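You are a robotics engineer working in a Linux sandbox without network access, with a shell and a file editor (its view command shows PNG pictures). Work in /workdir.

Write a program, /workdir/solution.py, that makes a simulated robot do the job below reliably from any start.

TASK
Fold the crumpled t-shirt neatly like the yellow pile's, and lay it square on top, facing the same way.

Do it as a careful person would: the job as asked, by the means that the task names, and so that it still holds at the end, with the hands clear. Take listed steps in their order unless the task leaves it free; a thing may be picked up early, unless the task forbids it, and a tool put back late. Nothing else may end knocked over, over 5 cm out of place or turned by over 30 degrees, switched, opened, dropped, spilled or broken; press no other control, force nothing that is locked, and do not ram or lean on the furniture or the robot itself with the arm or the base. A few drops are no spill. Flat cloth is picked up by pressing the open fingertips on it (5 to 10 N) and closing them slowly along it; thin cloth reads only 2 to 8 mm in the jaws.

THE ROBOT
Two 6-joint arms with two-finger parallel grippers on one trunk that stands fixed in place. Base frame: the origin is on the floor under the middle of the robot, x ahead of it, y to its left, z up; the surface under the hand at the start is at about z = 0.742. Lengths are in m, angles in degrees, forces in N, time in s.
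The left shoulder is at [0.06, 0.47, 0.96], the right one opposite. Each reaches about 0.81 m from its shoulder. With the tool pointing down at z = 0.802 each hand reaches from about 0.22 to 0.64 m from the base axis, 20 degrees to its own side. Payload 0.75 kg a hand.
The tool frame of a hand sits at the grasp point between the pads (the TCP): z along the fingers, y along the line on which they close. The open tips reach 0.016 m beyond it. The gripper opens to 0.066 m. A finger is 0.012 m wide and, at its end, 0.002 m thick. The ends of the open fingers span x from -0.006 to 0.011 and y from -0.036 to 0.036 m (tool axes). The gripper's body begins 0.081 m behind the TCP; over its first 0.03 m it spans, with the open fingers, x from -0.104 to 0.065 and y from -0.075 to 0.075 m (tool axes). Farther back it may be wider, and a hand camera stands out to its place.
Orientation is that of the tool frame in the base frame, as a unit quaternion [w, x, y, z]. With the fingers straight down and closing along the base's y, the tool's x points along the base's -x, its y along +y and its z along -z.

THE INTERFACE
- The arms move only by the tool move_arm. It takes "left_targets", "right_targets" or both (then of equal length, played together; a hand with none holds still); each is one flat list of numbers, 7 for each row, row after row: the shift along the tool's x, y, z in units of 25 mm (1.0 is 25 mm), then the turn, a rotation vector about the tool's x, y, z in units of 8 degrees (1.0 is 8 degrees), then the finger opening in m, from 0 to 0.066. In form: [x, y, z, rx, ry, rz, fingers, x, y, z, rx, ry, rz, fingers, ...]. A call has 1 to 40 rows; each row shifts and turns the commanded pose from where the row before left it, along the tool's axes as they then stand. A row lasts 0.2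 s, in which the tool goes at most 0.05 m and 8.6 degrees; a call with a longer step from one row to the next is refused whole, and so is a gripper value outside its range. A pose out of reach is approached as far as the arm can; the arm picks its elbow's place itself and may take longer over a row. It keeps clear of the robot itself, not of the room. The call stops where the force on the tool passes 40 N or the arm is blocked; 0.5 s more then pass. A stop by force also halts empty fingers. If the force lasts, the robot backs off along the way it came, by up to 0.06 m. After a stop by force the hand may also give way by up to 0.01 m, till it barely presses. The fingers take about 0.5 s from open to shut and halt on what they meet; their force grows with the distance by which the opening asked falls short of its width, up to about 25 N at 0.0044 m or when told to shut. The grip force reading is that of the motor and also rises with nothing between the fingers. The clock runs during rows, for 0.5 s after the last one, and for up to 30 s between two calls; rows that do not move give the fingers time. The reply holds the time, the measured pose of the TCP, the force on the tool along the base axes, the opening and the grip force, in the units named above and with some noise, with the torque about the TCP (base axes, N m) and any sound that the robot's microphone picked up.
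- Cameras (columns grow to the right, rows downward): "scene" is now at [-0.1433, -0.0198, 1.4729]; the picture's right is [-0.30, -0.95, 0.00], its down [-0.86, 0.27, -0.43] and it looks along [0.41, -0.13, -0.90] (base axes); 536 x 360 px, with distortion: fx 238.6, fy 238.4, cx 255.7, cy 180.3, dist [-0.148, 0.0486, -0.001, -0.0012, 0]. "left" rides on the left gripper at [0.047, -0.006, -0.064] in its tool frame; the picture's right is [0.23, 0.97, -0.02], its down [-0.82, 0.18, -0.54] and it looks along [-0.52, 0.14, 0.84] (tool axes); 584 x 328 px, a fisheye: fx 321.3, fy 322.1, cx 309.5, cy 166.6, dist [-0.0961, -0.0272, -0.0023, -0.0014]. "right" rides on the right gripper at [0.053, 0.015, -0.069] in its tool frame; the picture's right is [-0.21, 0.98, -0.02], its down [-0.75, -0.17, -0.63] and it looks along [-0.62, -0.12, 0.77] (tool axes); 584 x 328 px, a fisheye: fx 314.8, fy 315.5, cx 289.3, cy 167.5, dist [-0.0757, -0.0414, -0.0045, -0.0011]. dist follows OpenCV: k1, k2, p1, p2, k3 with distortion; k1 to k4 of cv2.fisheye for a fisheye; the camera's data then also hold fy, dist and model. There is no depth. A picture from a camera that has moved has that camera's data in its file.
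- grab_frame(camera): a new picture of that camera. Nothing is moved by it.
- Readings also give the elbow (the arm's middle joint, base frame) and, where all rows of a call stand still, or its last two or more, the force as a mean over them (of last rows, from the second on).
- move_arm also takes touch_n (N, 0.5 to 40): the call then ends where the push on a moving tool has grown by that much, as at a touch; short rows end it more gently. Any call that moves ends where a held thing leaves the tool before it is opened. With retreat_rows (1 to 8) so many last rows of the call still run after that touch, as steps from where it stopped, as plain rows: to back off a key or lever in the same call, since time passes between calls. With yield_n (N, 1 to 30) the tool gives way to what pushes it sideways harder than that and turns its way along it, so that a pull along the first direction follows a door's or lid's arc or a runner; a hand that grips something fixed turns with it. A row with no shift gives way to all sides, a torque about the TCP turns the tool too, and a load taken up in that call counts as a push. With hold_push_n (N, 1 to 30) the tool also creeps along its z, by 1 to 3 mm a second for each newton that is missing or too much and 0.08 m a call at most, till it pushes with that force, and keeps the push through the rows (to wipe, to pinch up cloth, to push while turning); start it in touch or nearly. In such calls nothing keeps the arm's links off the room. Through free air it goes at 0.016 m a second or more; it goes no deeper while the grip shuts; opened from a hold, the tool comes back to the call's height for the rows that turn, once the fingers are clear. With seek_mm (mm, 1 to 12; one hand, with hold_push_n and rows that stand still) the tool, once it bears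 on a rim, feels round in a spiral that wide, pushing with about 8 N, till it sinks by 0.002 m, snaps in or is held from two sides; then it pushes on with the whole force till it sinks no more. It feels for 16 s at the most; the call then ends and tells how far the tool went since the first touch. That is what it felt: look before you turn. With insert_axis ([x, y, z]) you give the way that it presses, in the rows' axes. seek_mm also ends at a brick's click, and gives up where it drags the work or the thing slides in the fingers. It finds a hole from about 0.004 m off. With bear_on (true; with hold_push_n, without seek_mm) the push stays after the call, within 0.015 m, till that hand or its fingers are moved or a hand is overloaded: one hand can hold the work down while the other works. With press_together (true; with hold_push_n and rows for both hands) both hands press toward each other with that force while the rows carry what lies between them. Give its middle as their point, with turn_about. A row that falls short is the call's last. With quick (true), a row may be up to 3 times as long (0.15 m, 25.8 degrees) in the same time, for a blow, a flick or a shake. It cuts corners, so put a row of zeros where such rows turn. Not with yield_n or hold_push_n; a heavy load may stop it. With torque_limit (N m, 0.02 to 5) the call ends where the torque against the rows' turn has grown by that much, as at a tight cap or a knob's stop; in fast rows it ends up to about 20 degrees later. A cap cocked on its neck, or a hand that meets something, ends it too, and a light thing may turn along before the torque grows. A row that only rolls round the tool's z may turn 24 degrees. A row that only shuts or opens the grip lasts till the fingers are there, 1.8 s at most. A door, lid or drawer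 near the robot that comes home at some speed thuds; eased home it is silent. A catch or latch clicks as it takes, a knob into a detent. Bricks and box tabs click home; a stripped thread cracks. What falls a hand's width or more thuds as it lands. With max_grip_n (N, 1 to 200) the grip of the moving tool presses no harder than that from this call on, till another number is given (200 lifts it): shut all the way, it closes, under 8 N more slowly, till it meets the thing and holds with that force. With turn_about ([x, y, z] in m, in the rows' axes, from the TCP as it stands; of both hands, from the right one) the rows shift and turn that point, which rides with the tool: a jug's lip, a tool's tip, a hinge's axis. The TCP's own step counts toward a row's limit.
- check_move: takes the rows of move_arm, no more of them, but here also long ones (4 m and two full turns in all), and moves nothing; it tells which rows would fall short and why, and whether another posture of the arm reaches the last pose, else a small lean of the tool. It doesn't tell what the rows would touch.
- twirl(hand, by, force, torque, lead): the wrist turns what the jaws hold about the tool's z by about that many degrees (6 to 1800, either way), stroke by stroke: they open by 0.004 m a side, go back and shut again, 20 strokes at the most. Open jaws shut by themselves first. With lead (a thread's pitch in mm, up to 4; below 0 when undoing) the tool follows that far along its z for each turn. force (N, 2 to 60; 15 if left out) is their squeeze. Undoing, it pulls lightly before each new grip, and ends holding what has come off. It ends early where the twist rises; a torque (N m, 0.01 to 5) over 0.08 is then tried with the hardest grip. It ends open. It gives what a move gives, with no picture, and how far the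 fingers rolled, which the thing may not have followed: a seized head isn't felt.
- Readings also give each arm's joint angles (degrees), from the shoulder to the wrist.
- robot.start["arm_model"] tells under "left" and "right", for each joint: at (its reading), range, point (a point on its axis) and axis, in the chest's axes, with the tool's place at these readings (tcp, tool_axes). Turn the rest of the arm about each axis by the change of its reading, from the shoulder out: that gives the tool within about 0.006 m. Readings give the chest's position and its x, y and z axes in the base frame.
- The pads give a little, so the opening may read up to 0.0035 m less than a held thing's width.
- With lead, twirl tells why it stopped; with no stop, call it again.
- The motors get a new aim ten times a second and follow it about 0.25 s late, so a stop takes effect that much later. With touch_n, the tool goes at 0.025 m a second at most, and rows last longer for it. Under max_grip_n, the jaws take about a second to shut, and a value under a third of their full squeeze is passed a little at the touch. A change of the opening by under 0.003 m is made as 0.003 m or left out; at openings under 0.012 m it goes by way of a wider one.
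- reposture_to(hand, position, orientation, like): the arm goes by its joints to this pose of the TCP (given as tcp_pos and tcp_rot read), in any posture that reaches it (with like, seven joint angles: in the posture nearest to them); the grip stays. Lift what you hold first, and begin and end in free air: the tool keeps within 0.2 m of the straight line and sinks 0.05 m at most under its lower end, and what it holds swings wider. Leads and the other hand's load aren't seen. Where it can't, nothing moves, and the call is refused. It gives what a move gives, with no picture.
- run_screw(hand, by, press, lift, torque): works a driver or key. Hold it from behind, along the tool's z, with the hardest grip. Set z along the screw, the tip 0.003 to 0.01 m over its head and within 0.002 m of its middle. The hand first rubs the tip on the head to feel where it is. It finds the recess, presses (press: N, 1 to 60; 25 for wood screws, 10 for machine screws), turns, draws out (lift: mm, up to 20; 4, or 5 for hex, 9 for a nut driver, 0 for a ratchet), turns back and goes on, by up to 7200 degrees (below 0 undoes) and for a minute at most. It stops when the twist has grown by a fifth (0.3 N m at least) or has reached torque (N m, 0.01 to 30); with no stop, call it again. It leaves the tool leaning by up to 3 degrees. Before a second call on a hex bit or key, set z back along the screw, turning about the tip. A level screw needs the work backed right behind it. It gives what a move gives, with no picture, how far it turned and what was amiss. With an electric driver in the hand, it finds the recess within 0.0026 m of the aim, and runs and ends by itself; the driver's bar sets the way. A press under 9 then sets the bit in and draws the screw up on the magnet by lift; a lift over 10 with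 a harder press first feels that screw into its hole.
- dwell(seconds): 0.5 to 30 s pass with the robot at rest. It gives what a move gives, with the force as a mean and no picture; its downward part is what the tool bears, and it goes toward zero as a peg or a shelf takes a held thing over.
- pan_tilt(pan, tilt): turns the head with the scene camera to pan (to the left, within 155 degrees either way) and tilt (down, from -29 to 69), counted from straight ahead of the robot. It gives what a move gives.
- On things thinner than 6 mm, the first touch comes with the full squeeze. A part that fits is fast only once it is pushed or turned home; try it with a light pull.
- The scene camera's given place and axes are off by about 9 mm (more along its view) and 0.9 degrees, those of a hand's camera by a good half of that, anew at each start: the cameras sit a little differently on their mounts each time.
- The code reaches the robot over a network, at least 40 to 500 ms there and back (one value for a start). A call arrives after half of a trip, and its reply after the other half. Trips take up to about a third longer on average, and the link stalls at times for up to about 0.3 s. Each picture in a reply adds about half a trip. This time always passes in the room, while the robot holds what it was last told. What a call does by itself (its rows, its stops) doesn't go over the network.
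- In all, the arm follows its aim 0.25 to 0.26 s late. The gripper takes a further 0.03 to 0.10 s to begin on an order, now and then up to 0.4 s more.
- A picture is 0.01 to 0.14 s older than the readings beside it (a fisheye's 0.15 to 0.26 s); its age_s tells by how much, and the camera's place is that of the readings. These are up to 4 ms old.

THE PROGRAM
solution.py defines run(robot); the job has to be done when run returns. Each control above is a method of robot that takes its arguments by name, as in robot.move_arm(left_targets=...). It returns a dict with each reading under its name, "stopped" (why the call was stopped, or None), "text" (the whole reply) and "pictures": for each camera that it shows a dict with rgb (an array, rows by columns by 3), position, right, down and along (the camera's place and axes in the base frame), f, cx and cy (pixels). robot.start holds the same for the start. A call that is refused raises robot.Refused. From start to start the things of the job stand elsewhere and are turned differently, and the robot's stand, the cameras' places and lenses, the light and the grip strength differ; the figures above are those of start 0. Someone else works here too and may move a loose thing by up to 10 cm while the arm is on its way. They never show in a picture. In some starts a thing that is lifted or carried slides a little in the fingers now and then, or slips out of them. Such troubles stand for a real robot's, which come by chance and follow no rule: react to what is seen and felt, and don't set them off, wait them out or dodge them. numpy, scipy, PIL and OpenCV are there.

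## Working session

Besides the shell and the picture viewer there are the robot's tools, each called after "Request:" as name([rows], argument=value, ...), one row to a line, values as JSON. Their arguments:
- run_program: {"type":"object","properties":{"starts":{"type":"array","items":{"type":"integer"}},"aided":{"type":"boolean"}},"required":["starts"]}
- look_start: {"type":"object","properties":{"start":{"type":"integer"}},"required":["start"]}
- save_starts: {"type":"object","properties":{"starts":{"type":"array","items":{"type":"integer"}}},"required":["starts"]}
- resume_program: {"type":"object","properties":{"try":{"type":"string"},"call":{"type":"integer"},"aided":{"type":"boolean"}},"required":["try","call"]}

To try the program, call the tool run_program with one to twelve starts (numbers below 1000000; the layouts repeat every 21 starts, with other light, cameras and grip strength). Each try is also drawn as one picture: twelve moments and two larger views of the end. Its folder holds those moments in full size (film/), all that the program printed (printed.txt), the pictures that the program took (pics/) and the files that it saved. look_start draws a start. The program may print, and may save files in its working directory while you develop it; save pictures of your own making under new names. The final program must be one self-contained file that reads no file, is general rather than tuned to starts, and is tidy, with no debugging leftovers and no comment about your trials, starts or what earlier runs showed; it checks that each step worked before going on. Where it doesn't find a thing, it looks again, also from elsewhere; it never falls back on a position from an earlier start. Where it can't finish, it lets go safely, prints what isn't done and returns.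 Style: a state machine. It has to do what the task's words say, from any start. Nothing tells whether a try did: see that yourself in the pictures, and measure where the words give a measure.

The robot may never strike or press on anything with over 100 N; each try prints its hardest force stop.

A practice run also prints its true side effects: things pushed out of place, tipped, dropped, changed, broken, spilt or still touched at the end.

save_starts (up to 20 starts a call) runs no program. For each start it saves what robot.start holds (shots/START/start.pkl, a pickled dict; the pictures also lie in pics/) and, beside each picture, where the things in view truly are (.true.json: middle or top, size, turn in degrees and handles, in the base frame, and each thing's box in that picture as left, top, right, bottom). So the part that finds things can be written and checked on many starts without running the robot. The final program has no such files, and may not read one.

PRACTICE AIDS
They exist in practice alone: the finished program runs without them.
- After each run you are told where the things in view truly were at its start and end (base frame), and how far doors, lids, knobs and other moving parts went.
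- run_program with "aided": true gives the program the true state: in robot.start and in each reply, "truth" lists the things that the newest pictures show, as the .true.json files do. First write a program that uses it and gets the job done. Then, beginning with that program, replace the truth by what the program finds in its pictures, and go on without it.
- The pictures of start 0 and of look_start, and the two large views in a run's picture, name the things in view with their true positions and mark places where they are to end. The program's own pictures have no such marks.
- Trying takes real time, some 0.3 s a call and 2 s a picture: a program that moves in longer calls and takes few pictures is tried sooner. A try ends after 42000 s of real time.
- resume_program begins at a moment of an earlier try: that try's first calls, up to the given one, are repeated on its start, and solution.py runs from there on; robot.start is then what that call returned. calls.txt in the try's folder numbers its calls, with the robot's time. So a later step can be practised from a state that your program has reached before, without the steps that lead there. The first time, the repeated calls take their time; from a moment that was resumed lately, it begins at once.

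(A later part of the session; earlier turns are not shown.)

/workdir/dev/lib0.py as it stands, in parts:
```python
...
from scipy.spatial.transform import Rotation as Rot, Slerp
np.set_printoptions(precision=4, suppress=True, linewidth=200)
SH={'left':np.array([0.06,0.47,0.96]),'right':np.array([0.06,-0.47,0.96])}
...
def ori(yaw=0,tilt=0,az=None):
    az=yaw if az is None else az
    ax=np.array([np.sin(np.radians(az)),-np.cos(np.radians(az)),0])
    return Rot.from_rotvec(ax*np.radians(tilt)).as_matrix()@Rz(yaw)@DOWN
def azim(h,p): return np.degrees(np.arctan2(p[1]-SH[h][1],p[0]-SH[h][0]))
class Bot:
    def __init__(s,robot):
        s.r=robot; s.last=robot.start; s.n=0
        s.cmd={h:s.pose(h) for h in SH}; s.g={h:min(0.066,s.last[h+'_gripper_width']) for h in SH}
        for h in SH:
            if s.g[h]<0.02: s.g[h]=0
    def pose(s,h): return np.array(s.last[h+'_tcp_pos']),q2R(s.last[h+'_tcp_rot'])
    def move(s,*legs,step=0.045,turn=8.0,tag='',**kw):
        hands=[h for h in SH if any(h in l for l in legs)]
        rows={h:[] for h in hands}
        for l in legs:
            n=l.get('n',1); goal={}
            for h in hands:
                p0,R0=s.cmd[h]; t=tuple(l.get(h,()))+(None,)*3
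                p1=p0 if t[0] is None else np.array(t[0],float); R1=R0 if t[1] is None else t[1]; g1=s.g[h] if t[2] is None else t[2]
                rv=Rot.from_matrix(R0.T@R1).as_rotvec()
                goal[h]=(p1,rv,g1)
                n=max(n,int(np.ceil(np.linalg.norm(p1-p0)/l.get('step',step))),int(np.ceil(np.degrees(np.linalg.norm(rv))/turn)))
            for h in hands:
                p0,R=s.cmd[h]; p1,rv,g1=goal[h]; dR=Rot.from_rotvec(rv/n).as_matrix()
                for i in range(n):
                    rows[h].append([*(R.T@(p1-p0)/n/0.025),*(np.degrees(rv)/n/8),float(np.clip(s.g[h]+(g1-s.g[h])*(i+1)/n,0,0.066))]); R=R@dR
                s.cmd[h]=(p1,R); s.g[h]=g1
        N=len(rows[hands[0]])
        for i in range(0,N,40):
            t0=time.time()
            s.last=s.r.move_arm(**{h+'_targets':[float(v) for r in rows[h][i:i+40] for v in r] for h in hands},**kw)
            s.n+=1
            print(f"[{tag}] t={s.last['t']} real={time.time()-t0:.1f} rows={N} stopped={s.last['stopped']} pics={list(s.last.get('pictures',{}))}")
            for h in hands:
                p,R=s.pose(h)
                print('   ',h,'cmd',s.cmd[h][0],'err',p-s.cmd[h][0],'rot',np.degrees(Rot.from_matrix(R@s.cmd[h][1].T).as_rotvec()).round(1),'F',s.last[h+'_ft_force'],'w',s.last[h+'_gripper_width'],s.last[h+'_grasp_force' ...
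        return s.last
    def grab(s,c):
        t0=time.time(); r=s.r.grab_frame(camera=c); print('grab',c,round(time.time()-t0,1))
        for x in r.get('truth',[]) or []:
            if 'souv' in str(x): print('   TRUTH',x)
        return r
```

View /workdir/runs/003_start0/film.png

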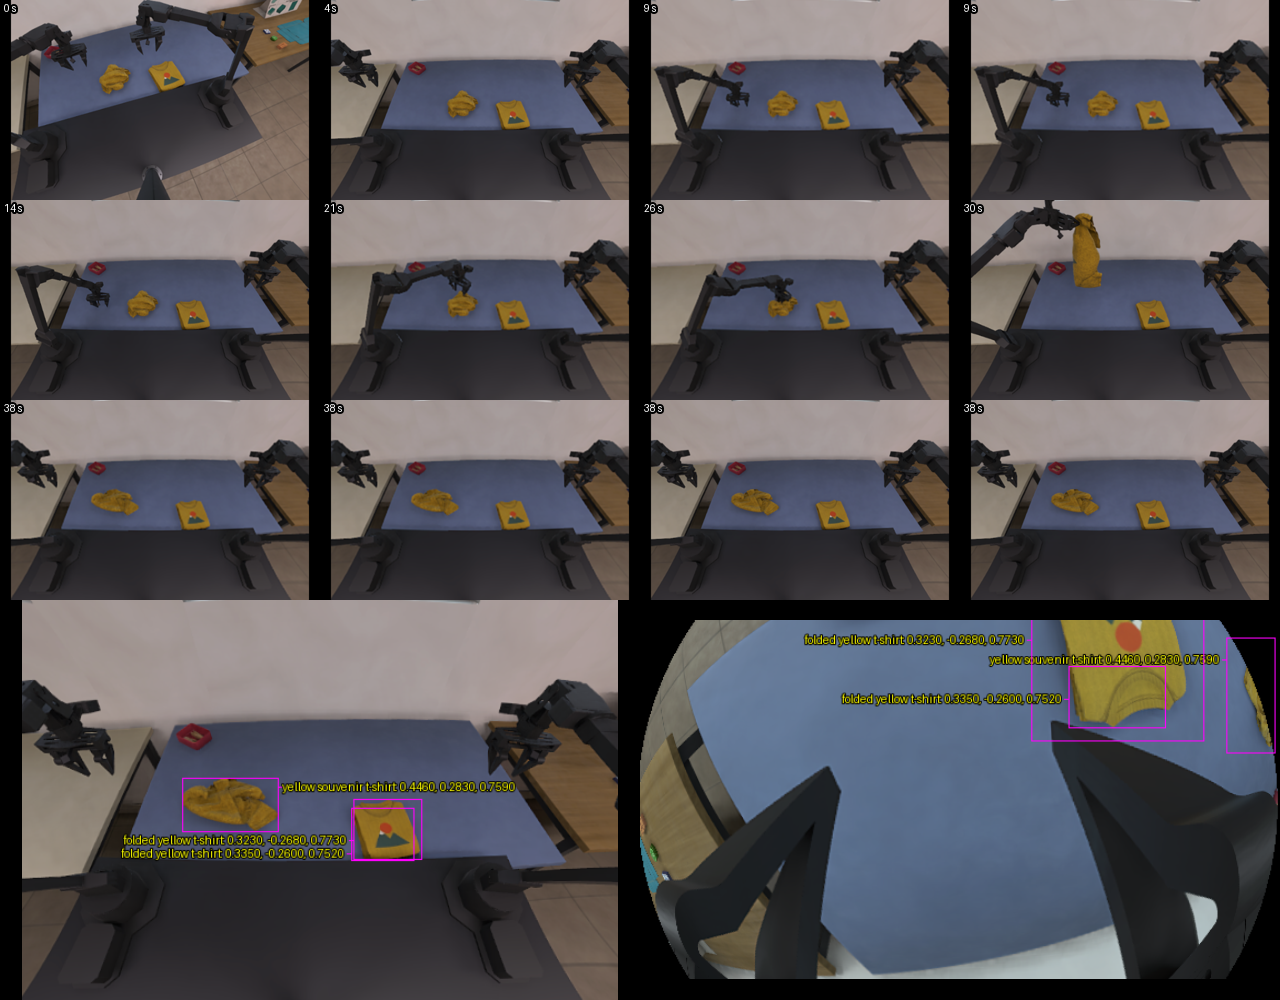

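```bash
cd /workdir; cat > dev/viz.py <<'EOF'
import json,cv2,numpy as np,glob,os,sys
def load(f):
    d=json.load(open(f[:-4]+'.json')); d={k:(np.array(v) if isinstance(v,list) else v) for k,v in d.items()}
    d['rgb']=cv2.imread(f)[:,:,::-1].copy(); return d
def project(c,P):
    Q=(np.asarray(P,float)-c['position'])@np.array([c['right'],c['down'],c['along']]).T
    k=c['dist']
    if c['model']=='fisheye':
        r=np.hypot(Q[...,0],Q[...,1])+1e-12; t=np.minimum(np.arctan2(r,Q[...,2]),1.25)
        s=t*(1+k[0]*t**2+k[1]*t**4+k[2]*t**6+k[3]*t**8)/r; x=Q[...,0]*s; y=Q[...,1]*s
    else:
        a=Q[...,0]/Q[...,2]; b=Q[...,1]/Q[...,2]; r2=a*a+b*b; s=1+k[0]*r2+k[1]*r2**2+k[4]*r2**3
        x=a*s+2*k[2]*a*b+k[3]*(r2+2*a*a); y=b*s+k[2]*(r2+2*b*b)+2*k[3]*a*b
    return np.stack([c['f']*x+c['cx'],c['fy']*y+c['cy']],-1)
def top(c,z,x=(0.1,0.95),y=(-0.9,0.8),res=0.003,grid=True):
    X,Y=np.meshgrid(np.arange(x[1],x[0],-res),np.arange(y[1],y[0],-res),indexing='ij')
    uv=project(c,np.stack([X,Y,X*0+z],-1)).astype(np.float32)
    im=cv2.remap(c['rgb'],uv[...,0],uv[...,1],cv2.INTER_CUBIC)[:,:,::-1].copy()
    if grid:
        for gx in np.arange(np.ceil(x[0]*10),x[1]*10+.01)/10:
            for gy in np.arange(np.ceil(y[0]*10),y[1]*10+.01)/10:
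                cv2.circle(im,(int(round((y[1]-gy)/res)),int(round((x[1]-gx)/res))),2 if abs(gy)<.01 and abs(gx-.5)<.01 else 1,(255,255,255) if abs(gy)>.01 else (0,0,255),-1)
    return im
def sheet(ims,cols,out,scale=1):
    H=max(i.shape[0] for i in ims); W=max(i.shape[1] for i in ims)
    ims=[cv2.copyMakeBorder(i,0,H-i.shape[0],0,W-i.shape[1],0) for i in ims]
    while len(ims)%cols: ims.append(ims[0]*0)
    m=np.vstack([np.hstack(ims[i:i+cols]) for i in range(0,len(ims),cols)])
    if scale!=1: m=cv2.resize(m,None,fx=scale,fy=scale,interpolation=cv2.INTER_AREA if scale<1 else cv2.INTER_CUBIC)
    cv2.imwrite(out,m)
def lab(im,t): cv2.putText(im,str(t),(4,16),0,0.55,(255,255,255),3); cv2.putText(im,str(t),(4,16),0,0.55,(0,0,200),1); return im
EOF
python3 -c "
import sys; sys.path.insert(0,'dev')
from viz import *
ims=[]
for i in range(20):
    t=json.load(open(f'shots/{i}/pics/000_scene.true.json'))['things'][0]
    ims.append(lab(top(load(f'shots/{i}/pics/000_scene.png'),t['own_corners'][0][2]-0.002,x=(0.05,1.05),y=(-1,0.9),res=0.005),i))
sheet(ims,4,'m1.png')
sheet([cv2.imread('runs/003_start0/pics/'+n+'.png') for n in ['015_left','022_left','024_left','029_left']],2,'m2.png')
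"
```

```text
(no output)
```

View /workdir/m1.png

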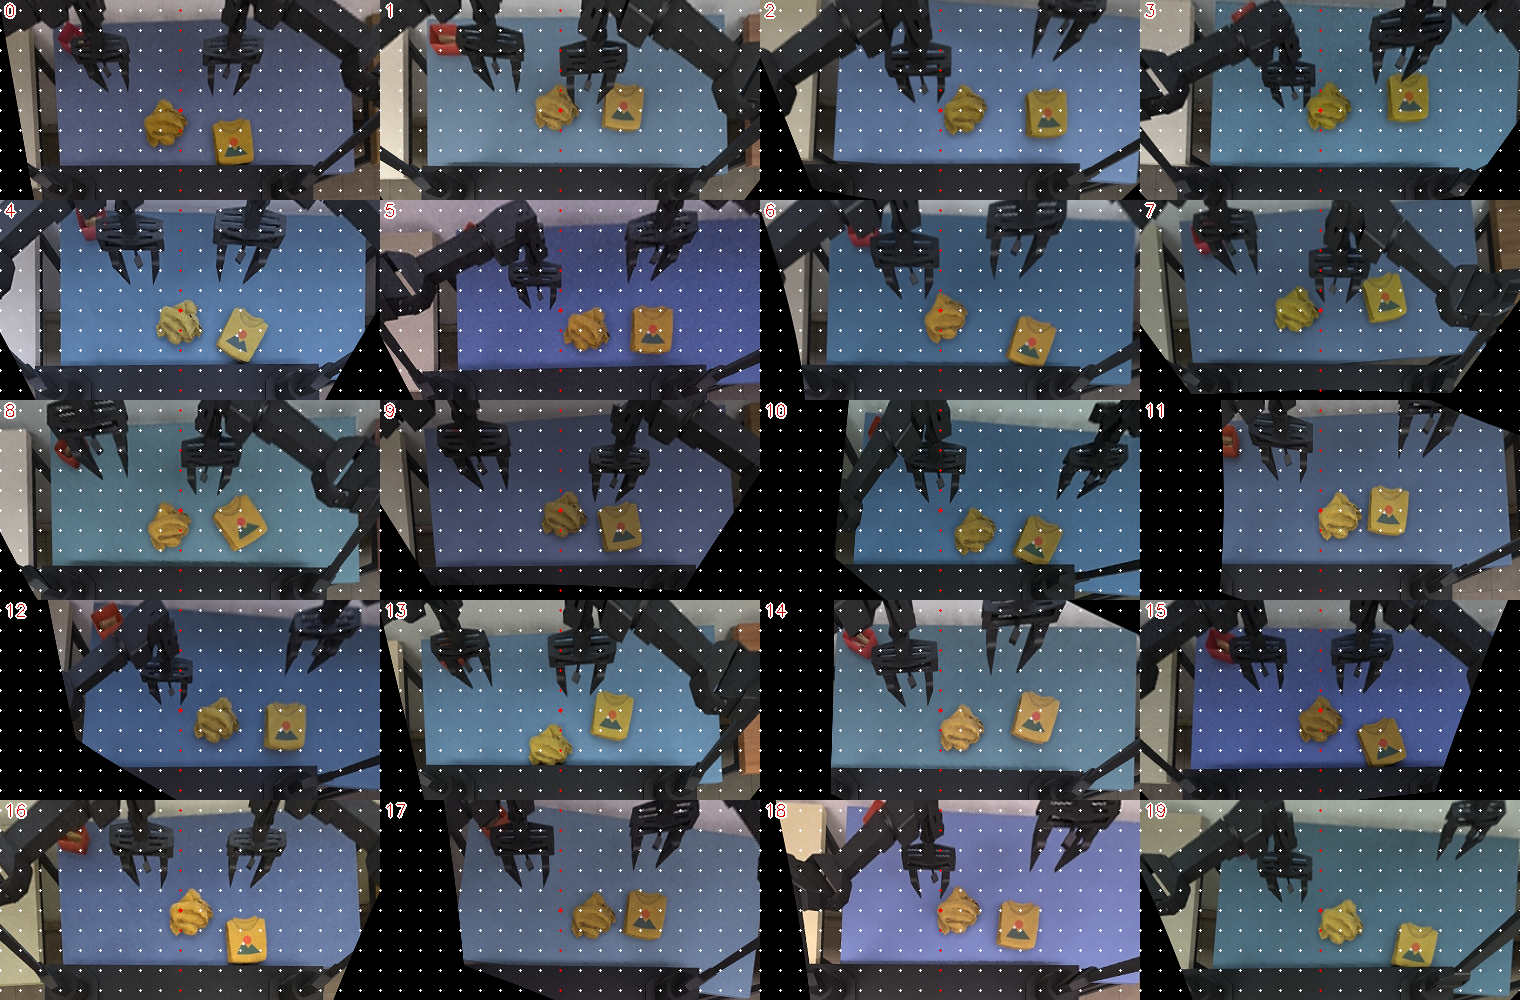

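View /workdir/m2.png

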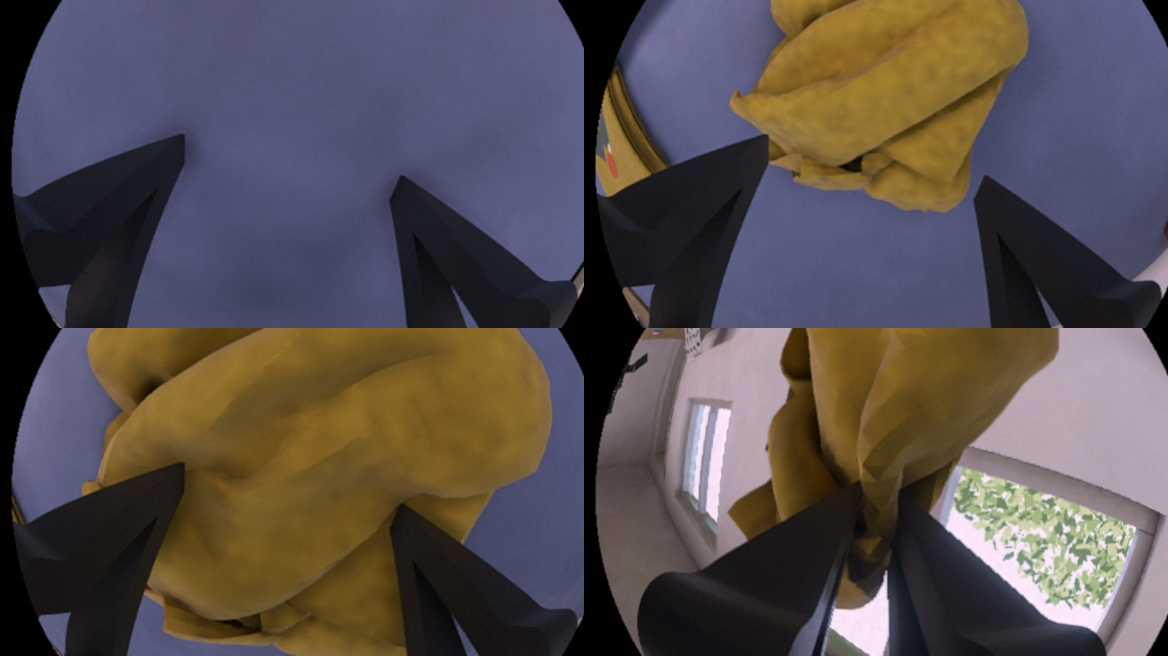

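```bash
cd /workdir; cat >> dev/lib0.py <<'EOF'
def slack(h,p,R):
    w=np.array(p)-0.2*R[:,2]-SH[h]; r=np.hypot(w[0],w[1]); z=w[2]
    a=np.radians(11)
    if np.arctan2(z,r)>a: return 0.6058-np.hypot(r,z)
    return 0.3-np.hypot(r-0.3058*np.cos(a),z-0.3058*np.sin(a))
def air(h,p,yaw=None,tmin=0,g=None):
    az=azim(h,p); yaw=az if yaw is None else yaw
    for t in np.arange(tmin,111,2):
        R=ori(yaw,t,az)
        if slack(h,p,R)>0.02: break
    else: print('UNREACHABLE',h,p)
    return (np.array(p,float),R,g)
def flat(h,p,yaw=None):
    yaw=azim(h,p) if yaw is None else yaw
    for t in np.arange(0,47,2):
        R=ori(yaw,t)
        if slack(h,np.array(p)-0.016*R[:,2],R)>0.015: break
    else: print('UNREACHABLE flat',h,p)
    return R
def truth(b):
    r=b.grab('scene')
    s=[x for x in r['truth'] if 'souv' in x['name']][0]
    return np.array(s['own_corners']+[s['neck']])
def pinch(b,pts,zt,yaws={},op=0.05):
    P={h:np.array([p[0],p[1],zt]) for h,p in pts.items()}; R={h:flat(h,P[h],yaws.get(h)) for h in P}
    T={h:P[h]-0.016*R[h][:,2]+[0,0,0.011*max(0,-R[h][2,0])] for h in P}
    b.move({h:(T[h]+[0,0,0.1],R[h],op) for h in P},{h:(T[h]+[0,0,0.006],) for h in P},tag='approach')
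    r=b.move({**{h:() for h in P},'n':4},hold_push_n=6,tag='press')
    print([l for l in r['text'].split('\n') if not l.startswith(('left_','right_','chest','head'))])
    for h in P: b.cmd[h]=(np.array([*b.cmd[h][0][:2],b.pose(h)[0][2]-0.003]),b.cmd[h][1])
    b.move({**{h:(b.cmd[h][0]+[0,0,0.0005],None,0) for h in P},'n':5},tag='close')
PARK={'left':([0.3,0.5,1.08],ori()),'right':([0.3,-0.5,1.08],ori())}
EOF
cat > dev/e2.py <<'EOF'
def run(robot):
    print('wall',time.time())
    b=Bot(robot); L,Rr='left','right'
    robot.pan_tilt(pan=8,tilt=50)
    b.move(PARK,tag='park')
    k=truth(b); zt=k[0,2]-0.002
    c=k.mean(0); d=c-k[3]; d/=np.linalg.norm(d)
    pinch(b,{L:k[3]+0.015*d},zt)
    b.move({L:(b.cmd[L][0]+[0,0,0.1],)},{L:air(L,[0.36,0.0,1.40])},tag='lift')
    k=truth(b); hang=b.pose(L)[0][2]-k[:,2].min(); low=k[:,2].argmin(); print('hang',hang,low)
    b.move({L:air(L,[0.36,-0.08,zt+hang-0.02])},{L:air(L,[0.40,0.35,zt+0.25])},tag='lay')
    k=truth(b)
    d=b.pose(L)[0]-k[low]; d[2]=0; d/=np.linalg.norm(d)
    pinch(b,{Rr:k[low]+0.02*d},zt)
    b.grab(Rr)
    w=hang-0.03; yr=-0.12
    both=lambda x,z:{L:air(L,[x,yr+w,zt+z]),Rr:air(Rr,[x,yr,zt+z])}
    b.move(both(0.5,0.42),tag='lift2')
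    k=truth(b)
    b.move(both(0.62,0.3),both(0.3,0.03),tag='lay2')
    b.move({L:(None,None,0.05)},{L:(b.cmd[L][0]+[0,0,0.1],)},{L:PARK[L]},tag='rel')
    k=truth(b)
    d=k[4]-k[2]; d[2]=0; d/=np.linalg.norm(d)
    pinch(b,{L:k[2]+0.02*d},zt)
    w=0.40
    b.move(both(0.5,0.5),tag='lift3')
    k=truth(b)
    b.move(both(0.65,0.42),both(0.25,0.03),tag='lay3')
    b.move({h:(None,None,0.05) for h in SH},{h:(b.cmd[h][0]+[0,0,0.1],) for h in SH},PARK,tag='rel')
    k=truth(b)
    b.move({L:air(L,[0.4,0.12,1.1],0)}); b.grab(L)
    print('wall',time.time())
EOF
cat dev/lib0.py dev/e2.py > solution.py
```

```text
(no output)
```

Request:
run_program(starts=[6,14,2], aided=true)

```text
start 6: the program ran to its end; ended at 72 s after 29 calls; force stops 0; side effects: none; picture: runs/004_start6/film.png
truly, at the start (base frame, m): yellow souvenir t-shirt middle [0.434, -0.015, 0.775], its own corners (two of the hem, then the upper outer ends) [[0.369, -0.023, 0.749], [0.429, -0.093, 0.749], [0.468, -0.106, 0.748], [0.362, 0.044, 0.748]], the middle of its top edge [0.534, 0.004, 0.749], 21% lying open; folded yellow t-shirt middle [0.321, -0.427, 0.778], turned -109.0 degrees; folded yellow t-shirt middle [0.33, -0.426, 0.757], turned -111.0 degrees
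truly, at the end (base frame, m): yellow souvenir t-shirt middle [0.424, 0.282, 0.763], its own corners (two of the hem, then the upper outer ends) [[0.465, 0.285, 0.748], [0.524, 0.323, 0.767], [0.253, 0.308, 0.775], [0.582, 0.308, 0.78]], the middle of its top edge [0.364, 0.215, 0.749], 32% lying open
 ] err [ 0.0035 -0.0031  0.0024] rot [-0.7 -0.4  0.2] F [-1.8, 0.8, 7.5] w 0.0505 0.0
['t: 49.3', "left joints allow a turn about the tool's z of: [170.0, -170.0]"]
[close] t=56.9 real=72.5 rows=5 stopped=None pics=[]
    left cmd [0.4964 0.1815 0.7689] err [ 0.0014 -0.0073  0.0016] rot [-1.  -0.6 -0.1] F [0.8, -2.0, 8.3] w 0.0061 18.0
[lift3] t=60.1 real=35.7 rows=12 stopped=None pics=[]
    left cmd [0.5   0.28  1.247] err [-0.0012  0.0014 -0.0084] rot [-0.7  0.7 -0.1] F [-1.7, 1.7, -3.0] w 0.0052 33.1
    right cmd [ 0.5   -0.12   1.247] err [-0.086  -0.1792  0.0574] rot [ -6.1   9.8 -14.7] F [-1.4, -0.2, -3.0] w 0.0 25.9
grab scene 3.7
   TRUTH {'name': 'yellow souvenir t-shirt', 'centre': [0.515, 0.27, 1.029], 'corners': [[0.45, 0.293, 0.807], [0.481, 0.19, 0.915], [0.611, 0.282, 0.91], [0.584, 0.369, 0.946]], 'top_z': 1.262, 'own_corners': [[0.467, 0.307, 0.778], [0.573, 0.365, 0.943], [0.509, 0.292, 1.2], [0.527, 0.252, 0.878]], 'lies_open': 0.11, 'neck': [0.59, 0.264, 1.123]}
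[lay3] t=64.8 real=42.2 rows=17 stopped=None pics=[]
    left cmd [0.25  0.28  0.777] err [ 0.0078 -0.0051  0.0005] rot [-0.9 -1.1  0.3] F [1.5, -0.7, 4.2] w 0.0052 32.6
    right cmd [ 0.25  -0.12   0.777] err [-0.1499 -0.1521  0.1083] rot [ -5.4   8.3 -14.6] F [-0.9, -0.3, 0.9] w 0.0 25.9
[rel] t=68.6 real=18.6 rows=14 stopped=None pics=[]
    left cmd [0.3  0.5  1.08] err [-0.0017 -0.0005 -0.0104] rot [-1.4  0.3 -0. ] F [-1.9, -0.6, -1.2] w 0.0505 0.1
    right cmd [ 0.3  -0.5   1.08] err [-0.1963 -0.127   0.1338] rot [ -4.4   9.  -14.4] F [0.0, 0.2, -2.1] w 0.0496 0.1
grab scene 0.7
   TRUTH {'name': 'yellow souvenir t-shirt', 'centre': [0.424, 0.282, 0.763], 'corners': [[0.235, 0.31, 0.754], [0.22, 0.249, 0.77], [0.561, 0.221, 0.775], [0.534, 0.377, 0.749]], 'top_z': 0.804, 'own_corners': [[0.465, 0.285, 0.748], [0.524, 0.323, 0.767], [0.253, 0.308, 0.775], [0.582, 0.308, 0.78]], 'lies_open': 0.32, 'neck': [0.364, 0.215, 0.749]}
[] t=71.6 real=1.3 rows=9 stopped=None pics=[]
    left cmd [0.4  0.12 1.1 ] err [-0.002   0.0016 -0.0052] rot [ 0.1  0.4 -0. ] F [-3.1, 2.8, -1.9] w 0.0505 0.0
grab left 0.7
   TRUTH {'name': 'yellow souvenir t-shirt', 'centre': [0.424, 0.282, 0.763], 'corners': [[0.235, 0.31, 0.754], [0.22, 0.249, 0.77], [0.561, 0.221, 0.775], [0.534, 0.377, 0.749]], 'top_z': 0.804, 'own_corners': [[0.465, 0.285, 0.748], [0.524, 0.323, 0.767], [0.253, 0.308, 0.775], [0.582, 0.308, 0.78]], 'lies_open': 0.32, 'neck': [0.364, 0.215, 0.749]}
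wall 1799087737.0564675

start 14: the program ran to its end; ended at 67 s after 29 calls; force stops 0; side effects: none; picture: runs/004_start14/film.png
truly, at the start (base frame, m): yellow souvenir t-shirt middle [0.402, -0.078, 0.777], its own corners (two of the hem, then the upper outer ends) [[0.338, -0.066, 0.751], [0.375, -0.15, 0.751], [0.408, -0.174, 0.75], [0.351, 0.0, 0.75]], the middle of its top edge [0.504, -0.089, 0.751], 20% lying open; folded yellow t-shirt middle [0.465, -0.431, 0.78], turned -105.0 degrees
truly, at the end (base frame, m): yellow souvenir t-shirt middle [0.462, 0.288, 0.77], its own corners (two of the hem, then the upper outer ends) [[0.384, 0.251, 0.751], [0.556, 0.242, 0.767], [0.255, 0.281, 0.761], [0.543, 0.206, 0.75]], the middle of its top edge [0.478, 0.226, 0.751], 33% lying open
 ] err [ 0.0043 -0.0029 -0.0053] rot [-0.9 -0.3  0.5] F [-3.5, 3.6, 6.7] w 0.0495 0.1
['t: 46.1', "left joints allow a turn about the tool's z of: [170.0, -170.0]"]
[close] t=53.5 real=56.7 rows=5 stopped=None pics=[]
    left cmd [0.5336 0.0288 0.7662] err [ 0.0042 -0.0037  0.0006] rot [-0.9 -0.2  0.2] F [-1.1, 1.6, 3.7] w 0.0027 6.0
[lift3] t=56.8 real=20.4 rows=13 stopped=None pics=[]
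    left cmd [0.5   0.28  1.249] err [ 0.0006  0.0009 -0.0096] rot [-0.6  0.8  0.1] F [-3.1, 0.7, -3.8] w 0.0022 4.6
    right cmd [ 0.5   -0.12   1.249] err [-0.1154 -0.1954  0.0601] rot [ -6.7  11.8 -16.6] F [-1.2, -0.9, -3.0] w 0.0 17.5
grab scene 0.9
   TRUTH {'name': 'yellow souvenir t-shirt', 'centre': [0.509, 0.299, 0.949], 'corners': [[0.437, 0.345, 0.809], [0.442, 0.224, 0.785], [0.581, 0.245, 0.941], [0.552, 0.388, 0.776]], 'top_z': 1.23, 'own_corners': [[0.493, 0.236, 0.751], [0.564, 0.3, 0.884], [0.508, 0.277, 1.223], [0.566, 0.356, 0.776]], 'lies_open': 0.15, 'neck': [0.55, 0.242, 0.984]}
[lay3] t=60.9 real=22.9 rows=17 stopped=None pics=[]
    left cmd [0.25  0.28  0.779] err [ 0.0046 -0.0063 -0.0018] rot [-1.1 -0.5  0.5] F [0.1, 0.0, 1.0] w 0.0022 4.5
    right cmd [ 0.25  -0.12   0.779] err [-0.1922 -0.1604  0.1217] rot [ -6.2  10.5 -16.3] F [0.9, 0.7, 1.4] w 0.0 17.0
[rel] t=64.0 real=12.8 rows=14 stopped=None pics=[]
    left cmd [0.3  0.5  1.08] err [-0.028  -0.1131 -0.1127] rot [ -0.8   0.9 -22.7] F [-0.2, -0.3, -1.5] w 0.0503 0.1
    right cmd [ 0.3  -0.5   1.08] err [-0.2336  0.0569  0.026 ] rot [-3.5 12.8 15.7] F [-0.4, 1.4, -0.3] w 0.0498 0.0
grab scene 0.7
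   TRUTH {'name': 'yellow souvenir t-shirt', 'centre': [0.462, 0.288, 0.77], 'corners': [[0.239, 0.295, 0.755], [0.256, 0.262, 0.757], [0.621, 0.217, 0.75], [0.51, 0.389, 0.781]], 'top_z': 0.815, 'own_corners': [[0.384, 0.251, 0.751], [0.556, 0.242, 0.767], [0.255, 0.281, 0.761], [0.543, 0.206, 0.75]], 'lies_open': 0.33, 'neck': [0.478, 0.226, 0.751]}
[] t=66.5 real=1.3 rows=9 stopped=None pics=[]
    left cmd [0.4  0.12 1.1 ] err [-0.1774 -0.1187 -0.1063] rot [  0.1  -0.  -22.5] F [-1.4, 3.4, -0.9] w 0.0503 0.1
grab left 0.7
   TRUTH {'name': 'yellow souvenir t-shirt', 'centre': [0.462, 0.288, 0.77], 'corners': [[0.239, 0.295, 0.755], [0.256, 0.262, 0.757], [0.621, 0.217, 0.75], [0.51, 0.389, 0.781]], 'top_z': 0.815, 'own_corners': [[0.384, 0.251, 0.751], [0.556, 0.242, 0.767], [0.255, 0.281, 0.761], [0.543, 0.206, 0.75]], 'lies_open': 0.33, 'neck': [0.478, 0.226, 0.751]}
wall 1799087630.569146

start 2: the program ran to its end; ended at 64 s after 29 calls; force stops 0; side effects: none; picture: runs/004_start2/film.png
truly, at the start (base frame, m): yellow souvenir t-shirt middle [0.459, -0.115, 0.768], its own corners (two of the hem, then the upper outer ends) [[0.394, -0.113, 0.741], [0.443, -0.19, 0.741], [0.479, -0.209, 0.741], [0.396, -0.045, 0.741]], the middle of its top edge [0.561, -0.11, 0.741], 20% lying open; folded yellow t-shirt middle [0.445, -0.505, 0.771], turned -88.0 degrees; folded yellow t-shirt middle [0.458, -0.496, 0.75], turned -90.0 degrees
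truly, at the end (base frame, m): yellow souvenir t-shirt middle [0.427, 0.264, 0.754], its own corners (two of the hem, then the upper outer ends) [[0.465, 0.286, 0.741], [0.518, 0.261, 0.766], [0.262, 0.296, 0.751], [0.596, 0.293, 0.749]], the middle of its top edge [0.388, 0.218, 0.758], 33% lying open
[ 0.006  -0.0079 -0.0016] rot [-1.2 -0.   0.5] F [-4.6, 3.0, 7.1] w 0.0498 0.2
['t: 46.9', "left joints allow a turn about the tool's z of: [170.0, -170.0]"]
[close] t=49.8 real=31.1 rows=5 stopped=None pics=[]
    left cmd [0.5357 0.1787 0.7569] err [ 0.0061 -0.0129  0.0027] rot [-1.3 -0.5 -0.1] F [-0.7, 0.2, 5.3] w 0.0044 33.3
[lift3] t=52.9 real=31.1 rows=12 stopped=None pics=[]
    left cmd [0.5   0.28  1.239] err [ 0.0069 -0.0038 -0.0153] rot [-0.5  1.5 -0.2] F [-1.4, -0.2, -2.2] w 0.0043 33.3
    right cmd [ 0.5   -0.12   1.239] err [-0.0782 -0.1657  0.0501] rot [ -4.8   7.8 -14. ] F [-2.0, -0.4, -2.7] w 0.0 25.1
grab scene 3.0
   TRUTH {'name': 'yellow souvenir t-shirt', 'centre': [0.49, 0.269, 1.004], 'corners': [[0.423, 0.368, 0.921], [0.467, 0.183, 0.876], [0.587, 0.238, 1.029], [0.476, 0.373, 0.903]], 'top_z': 1.246, 'own_corners': [[0.438, 0.282, 0.767], [0.42, 0.357, 0.918], [0.5, 0.286, 1.2], [0.501, 0.268, 0.832]], 'lies_open': 0.14, 'neck': [0.572, 0.221, 1.077]}
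[lay3] t=57.4 real=41.3 rows=17 stopped=None pics=[]
    left cmd [0.25  0.28  0.769] err [ 0.0086 -0.0131 -0.0007] rot [-1.5 -0.9  0.3] F [1.6, -0.5, 2.5] w 0.0043 33.4
    right cmd [ 0.25  -0.12   0.769] err [-0.1227 -0.1349  0.0875] rot [ -4.4   6.2 -14. ] F [0.1, 0.6, 1.5] w 0.0 25.4
[rel] t=61.1 real=18.1 rows=14 stopped=None pics=[]
    left cmd [0.3  0.5  1.08] err [ 0.0006 -0.006  -0.0123] rot [-1.4  0.1 -0. ] F [-2.0, -1.3, -2.0] w 0.0504 0.0
    right cmd [ 0.3  -0.5   1.08] err [-0.1798 -0.1127  0.1065] rot [ -3.7   6.9 -13.8] F [-0.9, 1.2, -1.3] w 0.0504 0.1
grab scene 0.7
   TRUTH {'name': 'yellow souvenir t-shirt', 'centre': [0.427, 0.264, 0.754], 'corners': [[0.231, 0.327, 0.746], [0.24, 0.231, 0.761], [0.554, 0.171, 0.754], [0.559, 0.345, 0.744]], 'top_z': 0.785, 'own_corners': [[0.465, 0.286, 0.741], [0.518, 0.261, 0.766], [0.262, 0.296, 0.751], [0.596, 0.293, 0.749]], 'lies_open': 0.33, 'neck': [0.388, 0.218, 0.758]}
[] t=63.9 real=1.4 rows=9 stopped=None pics=[]
    left cmd [0.4  0.12 1.1 ] err [ 0.0028 -0.006  -0.0043] rot [-0.7  0.2  0.1] F [-2.4, 3.1, -2.3] w 0.0504 0.1
grab left 0.7
   TRUTH {'name': 'yellow souvenir t-shirt', 'centre': [0.427, 0.264, 0.754], 'corners': [[0.231, 0.327, 0.746], [0.24, 0.231, 0.761], [0.554, 0.171, 0.754], [0.559, 0.345, 0.744]], 'top_z': 0.785, 'own_corners': [[0.465, 0.286, 0.741], [0.518, 0.261, 0.766], [0.262, 0.296, 0.751], [0.596, 0.293, 0.749]], 'lies_open': 0.33, 'neck': [0.388, 0.218, 0.758]}
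wall 1799087574.1365993
```

```bash
cd /workdir; grep -h wall runs/004*/printed.txt; grep -v TRUTH runs/004_start6/printed.txt | cut -c1-330 | head -42; grep -h "stopped=[^N]" runs/004_start14/printed.txt runs/004_start2/printed.txt | cut -c1-300
```

```text
wall 1799087113.7850115
wall 1799087630.569146
wall 1799087115.4475431
wall 1799087574.1365993
wall 1799087115.4472072
wall 1799087737.0564675
wall 1799087115.4472072
[park] t=4.3 real=1.5 rows=10 stopped=None pics=[]
    left cmd [0.3  0.5  1.08] err [-0.0029 -0.0005 -0.0037] rot [-1.1  0.3  0. ] F [-1.5, -0.8, -1.5] w 0.0661 0.1
    right cmd [ 0.3  -0.5   1.08] err [-0.0003  0.0014 -0.0029] rot [ 1.1  0.1 -0.1] F [1.0, -1.1, 1.1] w 0.0661 0.0
grab scene 0.5
[approach] t=9.1 real=14.7 rows=15 stopped=None pics=[]
    left cmd [0.372  0.0328 0.769 ] err [ 0.0032 -0.0025  0.005 ] rot [-0.5 -0.3  0.2] F [-0.7, 2.2, 3.1] w 0.0508 0.1
[press] t=11.2 real=34.0 rows=4 stopped=None pics=[]
    left cmd [0.372  0.0328 0.769 ] err [ 0.004  -0.0046  0.003 ] rot [-0.9 -0.6  0.1] F [0.5, 1.0, 6.6] w 0.0505 0.0
['t: 11.2', "left joints allow a turn about the tool's z of: [170.0, -170.0]"]
[close] t=14.2 real=49.2 rows=5 stopped=None pics=[]
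    left cmd [0.372  0.0328 0.7695] err [ 0.0052 -0.0042  0.0023] rot [-0.9 -0.7 -0. ] F [1.4, -0.9, 8.8] w 0.0084 26.2
[lift] t=18.1 real=50.8 rows=15 stopped=None pics=[]
    left cmd [0.36 0.   1.4 ] err [ 0.0029  0.0023 -0.0087] rot [0.8 0.4 0.4] F [-2.4, 2.1, -3.6] w 0.0078 23.6
grab scene 5.1
hang 0.2533000000000001 2
[lay] t=23.3 real=58.6 rows=20 stopped=None pics=[]
    left cmd [0.4   0.35  0.997] err [ 0.0005 -0.0015 -0.0092] rot [-0.6  0.8  0.1] F [2.4, 0.2, 0.6] w 0.0072 22.5
grab scene 3.7
UNREACHABLE flat right [0.3808 0.3836 0.747 ]
[approach] t=28.2 real=48.6 rows=24 stopped=None pics=[]
    right cmd [0.3767 0.3728 0.772 ] err [-0.0152 -0.2002  0.137 ] rot [ -7.3   9.5 -15.6] F [-1.5, -2.1, -0.8] w 0.0531 0.0
[press] t=29.4 real=12.1 rows=4 stopped=None pics=[]
    right cmd [0.3767 0.3728 0.772 ] err [-0.0141 -0.1999  0.1233] rot [ -7.6   9.6 -15.7] F [2.7, 3.8, -0.7] w 0.0499 0.1
['t: 29.4', 'right hand out of reach, approached as far as the arm can: row 2 (row 2: the arm is stretched; short by 0.0 m and 0.0 degrees)', "right joints allow a turn about the tool's z of: [20.0, -10.0]"]
[close] t=32.1 real=29.0 rows=5 stopped=None pics=[]
    right cmd [0.3767 0.3728 0.8928] err [-0.0145 -0.1981  0.0178] rot [ -6.7   9.1 -15.2] F [0.7, -0.4, 1.1] w 0.0 25.8
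grab right 3.7
[lift2] t=36.1 real=38.5 rows=13 stopped=None pics=[]
    left cmd [0.5    0.1033 1.167 ] err [ 0.0008  0.0032 -0.0095] rot [-0.2  0.9  0.6] F [-2.7, 1.6, -3.1] w 0.0072 22.6
    right cmd [ 0.5   -0.12   1.167] err [-0.096  -0.1839  0.0532] rot [ -6.6  10.1 -15. ] F [-0.9, 0.4, -0.8] w 0.0 25.4
grab scene 4.2
[lay2] t=40.1 real=44.0 rows=14 stopped=None pics=[]
    left cmd [0.3    0.1033 0.777 ] err [ 0.0092 -0.0038  0.0012] rot [-1.3 -1.1  0.2] F [2.2, 0.8, 4.0] w 0.0072 22.5
    right cmd [ 0.3   -0.12   0.777] err [-0.1505 -0.1657  0.1001] rot [ -5.5   8.2 -14.7] F [0.6, 0.2, 1.2] w 0.0 26.0
[rel] t=43.9 real=22.5 rows=14 stopped=None pics=[]
    left cmd [0.3  0.5  1.08] err [-0.0038  0.     -0.0146] rot [-1.1  0.8  0. ] F [-1.7, 0.7, 0.0] w 0.0505 0.0
grab scene 0.7
[approach] t=47.7 real=5.6 rows=13 stopped=None pics=[]
    left cmd [0.4964 0.1815 0.769 ] err [ 0.0032 -0.003   0.0024] rot [-0.7 -0.3  0.2] F [-2.3, 1.1, 8.3] w 0.0505 0.0
[press] t=49.3 real=18.3 rows=4 stopped=None pics=[]
    left cmd [0.4964 0.1815 0.769 ] err [ 0.0035 -0.0031  0.0024] rot [-0.7 -0.4  0.2] F [-1.8, 0.8, 7.5] w 0.0505 0.0
```

View /workdir/runs/004_start6/film.png

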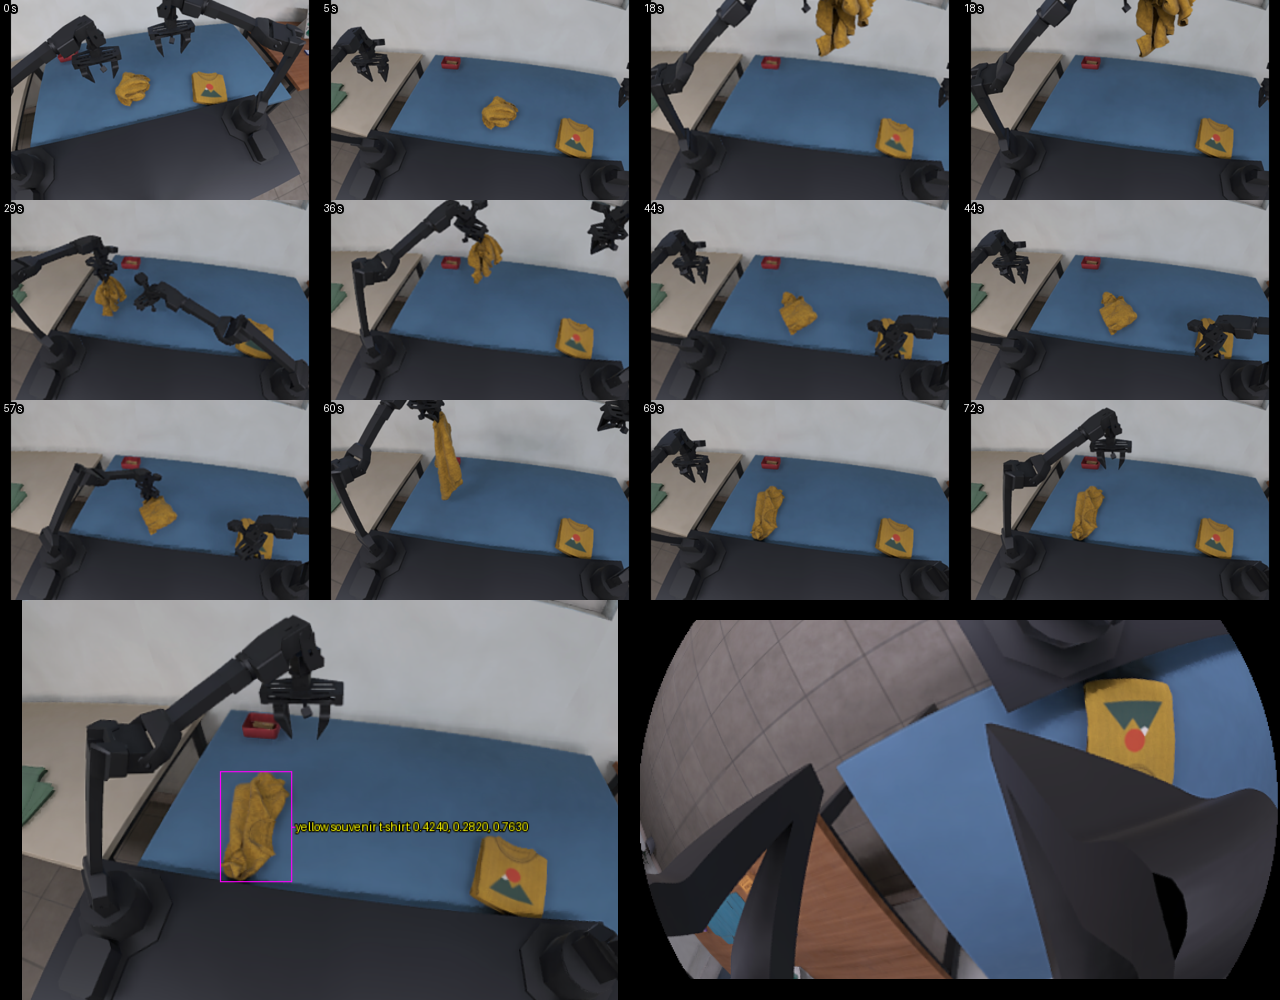

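```bash
cd /workdir; python3 - <<'EOF'
s=open('dev/lib0.py').read()
s=s.replace("""        return s.last
    def grab""","""            odd=[l for l in s.last['text'].split('\\n') if not l.startswith(('left_','right_','chest','head','t:','left joints','right joints'))]
            if odd: print('    ODD',odd)
            for h in hands:
                if s.last['stopped'] or h+' hand out of reach' in s.last['text']: s.cmd[h]=s.pose(h)
            if s.last['stopped']: break
        return s.last
    def grab""")
s=s.replace("print('grab',c,round(time.time()-t0,1))","print('grab',c,round(time.time()-t0,1)); LOG.append((c,{k:v for k,v in s.last.items() if k not in ('pictures','text','truth')},r.get('truth'))); pickle.dump(LOG,open('log.pkl','wb'))")
s=s.replace("class Bot:","LOG=[]\nclass Bot:")
s=s.replace("    return np.array(s['own_corners']+[s['neck']])","    b.corners=np.array(s['corners'])\n    return np.array(s['own_corners']+[s['neck']])")
a=s.index('def pinch'); z=s.index('PARK=')
s=s[:a]+'''def pinch(b,pts,zt,yaws={},op=0.04):
    P={h:np.array([p[0],p[1],zt]) for h,p in pts.items()}; R={h:flat(h,P[h],yaws.get(h)) for h in P}
    T={h:P[h]-0.016*R[h][:,2]+[0,0,0.011*max(0,-R[h][2,0])] for h in P}
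    b.move({h:(T[h]+[0,0,0.08],R[h],op) for h in P},{h:(T[h]+[0,0,0.02],) for h in P},{h:(T[h]+[0,0,0.004],) for h in P},tag='approach')
    r=b.move({**{h:() for h in P},'n':3},{h:(None,None,0) for h in P},hold_push_n=6,tag='press')
    for h in P: b.cmd[h]=(b.pose(h)[0],b.cmd[h][1])
def release(b,hands,op=0.04,park=True):
    b.move({h:(None,None,op) for h in hands},{h:(b.cmd[h][0]-0.05*b.cmd[h][1][:,2]+[0,0,0.05],) for h in hands},*([{h:PARK[h] for h in hands}] if park else []),tag='rel')
'''+s[z:]
open('dev/lib0.py','w').write(s)
EOF
cat > dev/e3.py <<'EOF'
def run(robot):
    print('wall',time.time())
    b=Bot(robot); L,Rr='left','right'
    robot.pan_tilt(pan=0,tilt=48)
    b.move(PARK,tag='park')
    k=truth(b); zt=k[0,2]-0.002
    c=np.array([x for x in robot.start['truth'] if 'souv' in x['name']][0]['centre'])
    for pl,pr in [((0.3,0.4),(0.3,-0.25)),((0.55,0.35),(0.33,-0.05)),((0.45,0.15),(0.52,-0.25)),((0.28,0.15),(0.55,-0.5))]:
        b.move({L:([*pl,zt+0.12],ori()),Rr:([*pr,zt+0.12],ori())},tag='cal'); b.grab('scene')
    b.grab(L); b.grab(Rr)
    R=flat(Rr,[c[0],c[1],zt+0.03])
    b.move({L:PARK[L],Rr:([c[0],c[1],zt+0.13],R,0.05)},{Rr:([c[0],c[1],zt+0.05],)},{Rr:(None,None,0)},tag='grab')
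    hold,free=Rr,L
    for it in range(2):
        sg=1 if hold==Rr else -1
        top=np.array([0.38,0.1 if hold==Rr else -0.08,zt+0.56])
        b.move({hold:(b.cmd[hold][0]+[0,0,0.1],)},{hold:air(hold,top)},tag='lift')
        k=truth(b); al=np.vstack([k,b.corners]); hang=b.pose(hold)[0][2]-al[:,2].min(); print('HANG',hang,(b.pose(hold)[0][2]-k[:,2]))
        b.move({hold:air(hold,[0.38,top[1]+sg*0.03,zt+hang-0.0])},{hold:air(hold,[0.38,top[1]-sg*0.30,zt+max(0.12,hang-0.27)])},tag='trail')
        k=truth(b); al=np.vstack([k,b.corners]); tip=al[(al[:,1]*sg).argmax()]
        d=b.pose(hold)[0]-tip; d[2]=0; d/=np.linalg.norm(d)
        pinch(b,{free:tip+0.02*d},zt)
        if it==0:
            release(b,[hold]); hold,free=free,hold
    w=hang-0.04; yr=-0.13
    both=lambda x,z:{L:air(L,[x,yr+w,zt+z]),Rr:air(Rr,[x,yr,zt+z])}
    b.move(both(0.5,0.38),tag='lift2')
    k=truth(b)
    b.move(both(0.62,0.3),both(0.3,0.03),tag='lay2')
    release(b,[L])
    k=truth(b)
    ir=np.linalg.norm(k[:4]-b.pose(Rr)[0],axis=1).argmin(); il=2+k[2:4,0].argmax(); print('PAIR',ir,il)
    d=k[4]-k[il]; d[2]=0; d/=np.linalg.norm(d)
    pinch(b,{L:k[il]+0.02*d},zt)
    w=0.42 if ir>1 else 0.33
    H=0.48
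    b.move(both(0.5,H),tag='lift3')
    k=truth(b)
    b.move(both(0.67,H-0.08),both(0.26,0.03),tag='lay3')
    release(b,[L,Rr])
    k=truth(b)
    b.move({L:air(L,[0.42,0.1,1.1],0)}); b.grab(L)
    print('wall',time.time())
    print('.'*3000)
EOF
cat dev/lib0.py dev/e3.py > solution.py
```

```text
(no output)
```

```bash
cd /workdir; python3 - <<'EOF'
s=open('dev/e3.py').read()
s=s.replace("    print('.'*3000)\n","")
open('dev/e3.py','w').write(s)
s=open('dev/lib0.py').read()
s=s.replace("np.set_printoptions","import builtins\ndef print(*a,**k):\n    with open('log.txt','a') as f: builtins.print(*a,file=f)\nnp.set_printoptions",1)
open('dev/lib0.py','w').write(s)
EOF
cat dev/lib0.py dev/e3.py > solution.py
```

```text
(no output)
```

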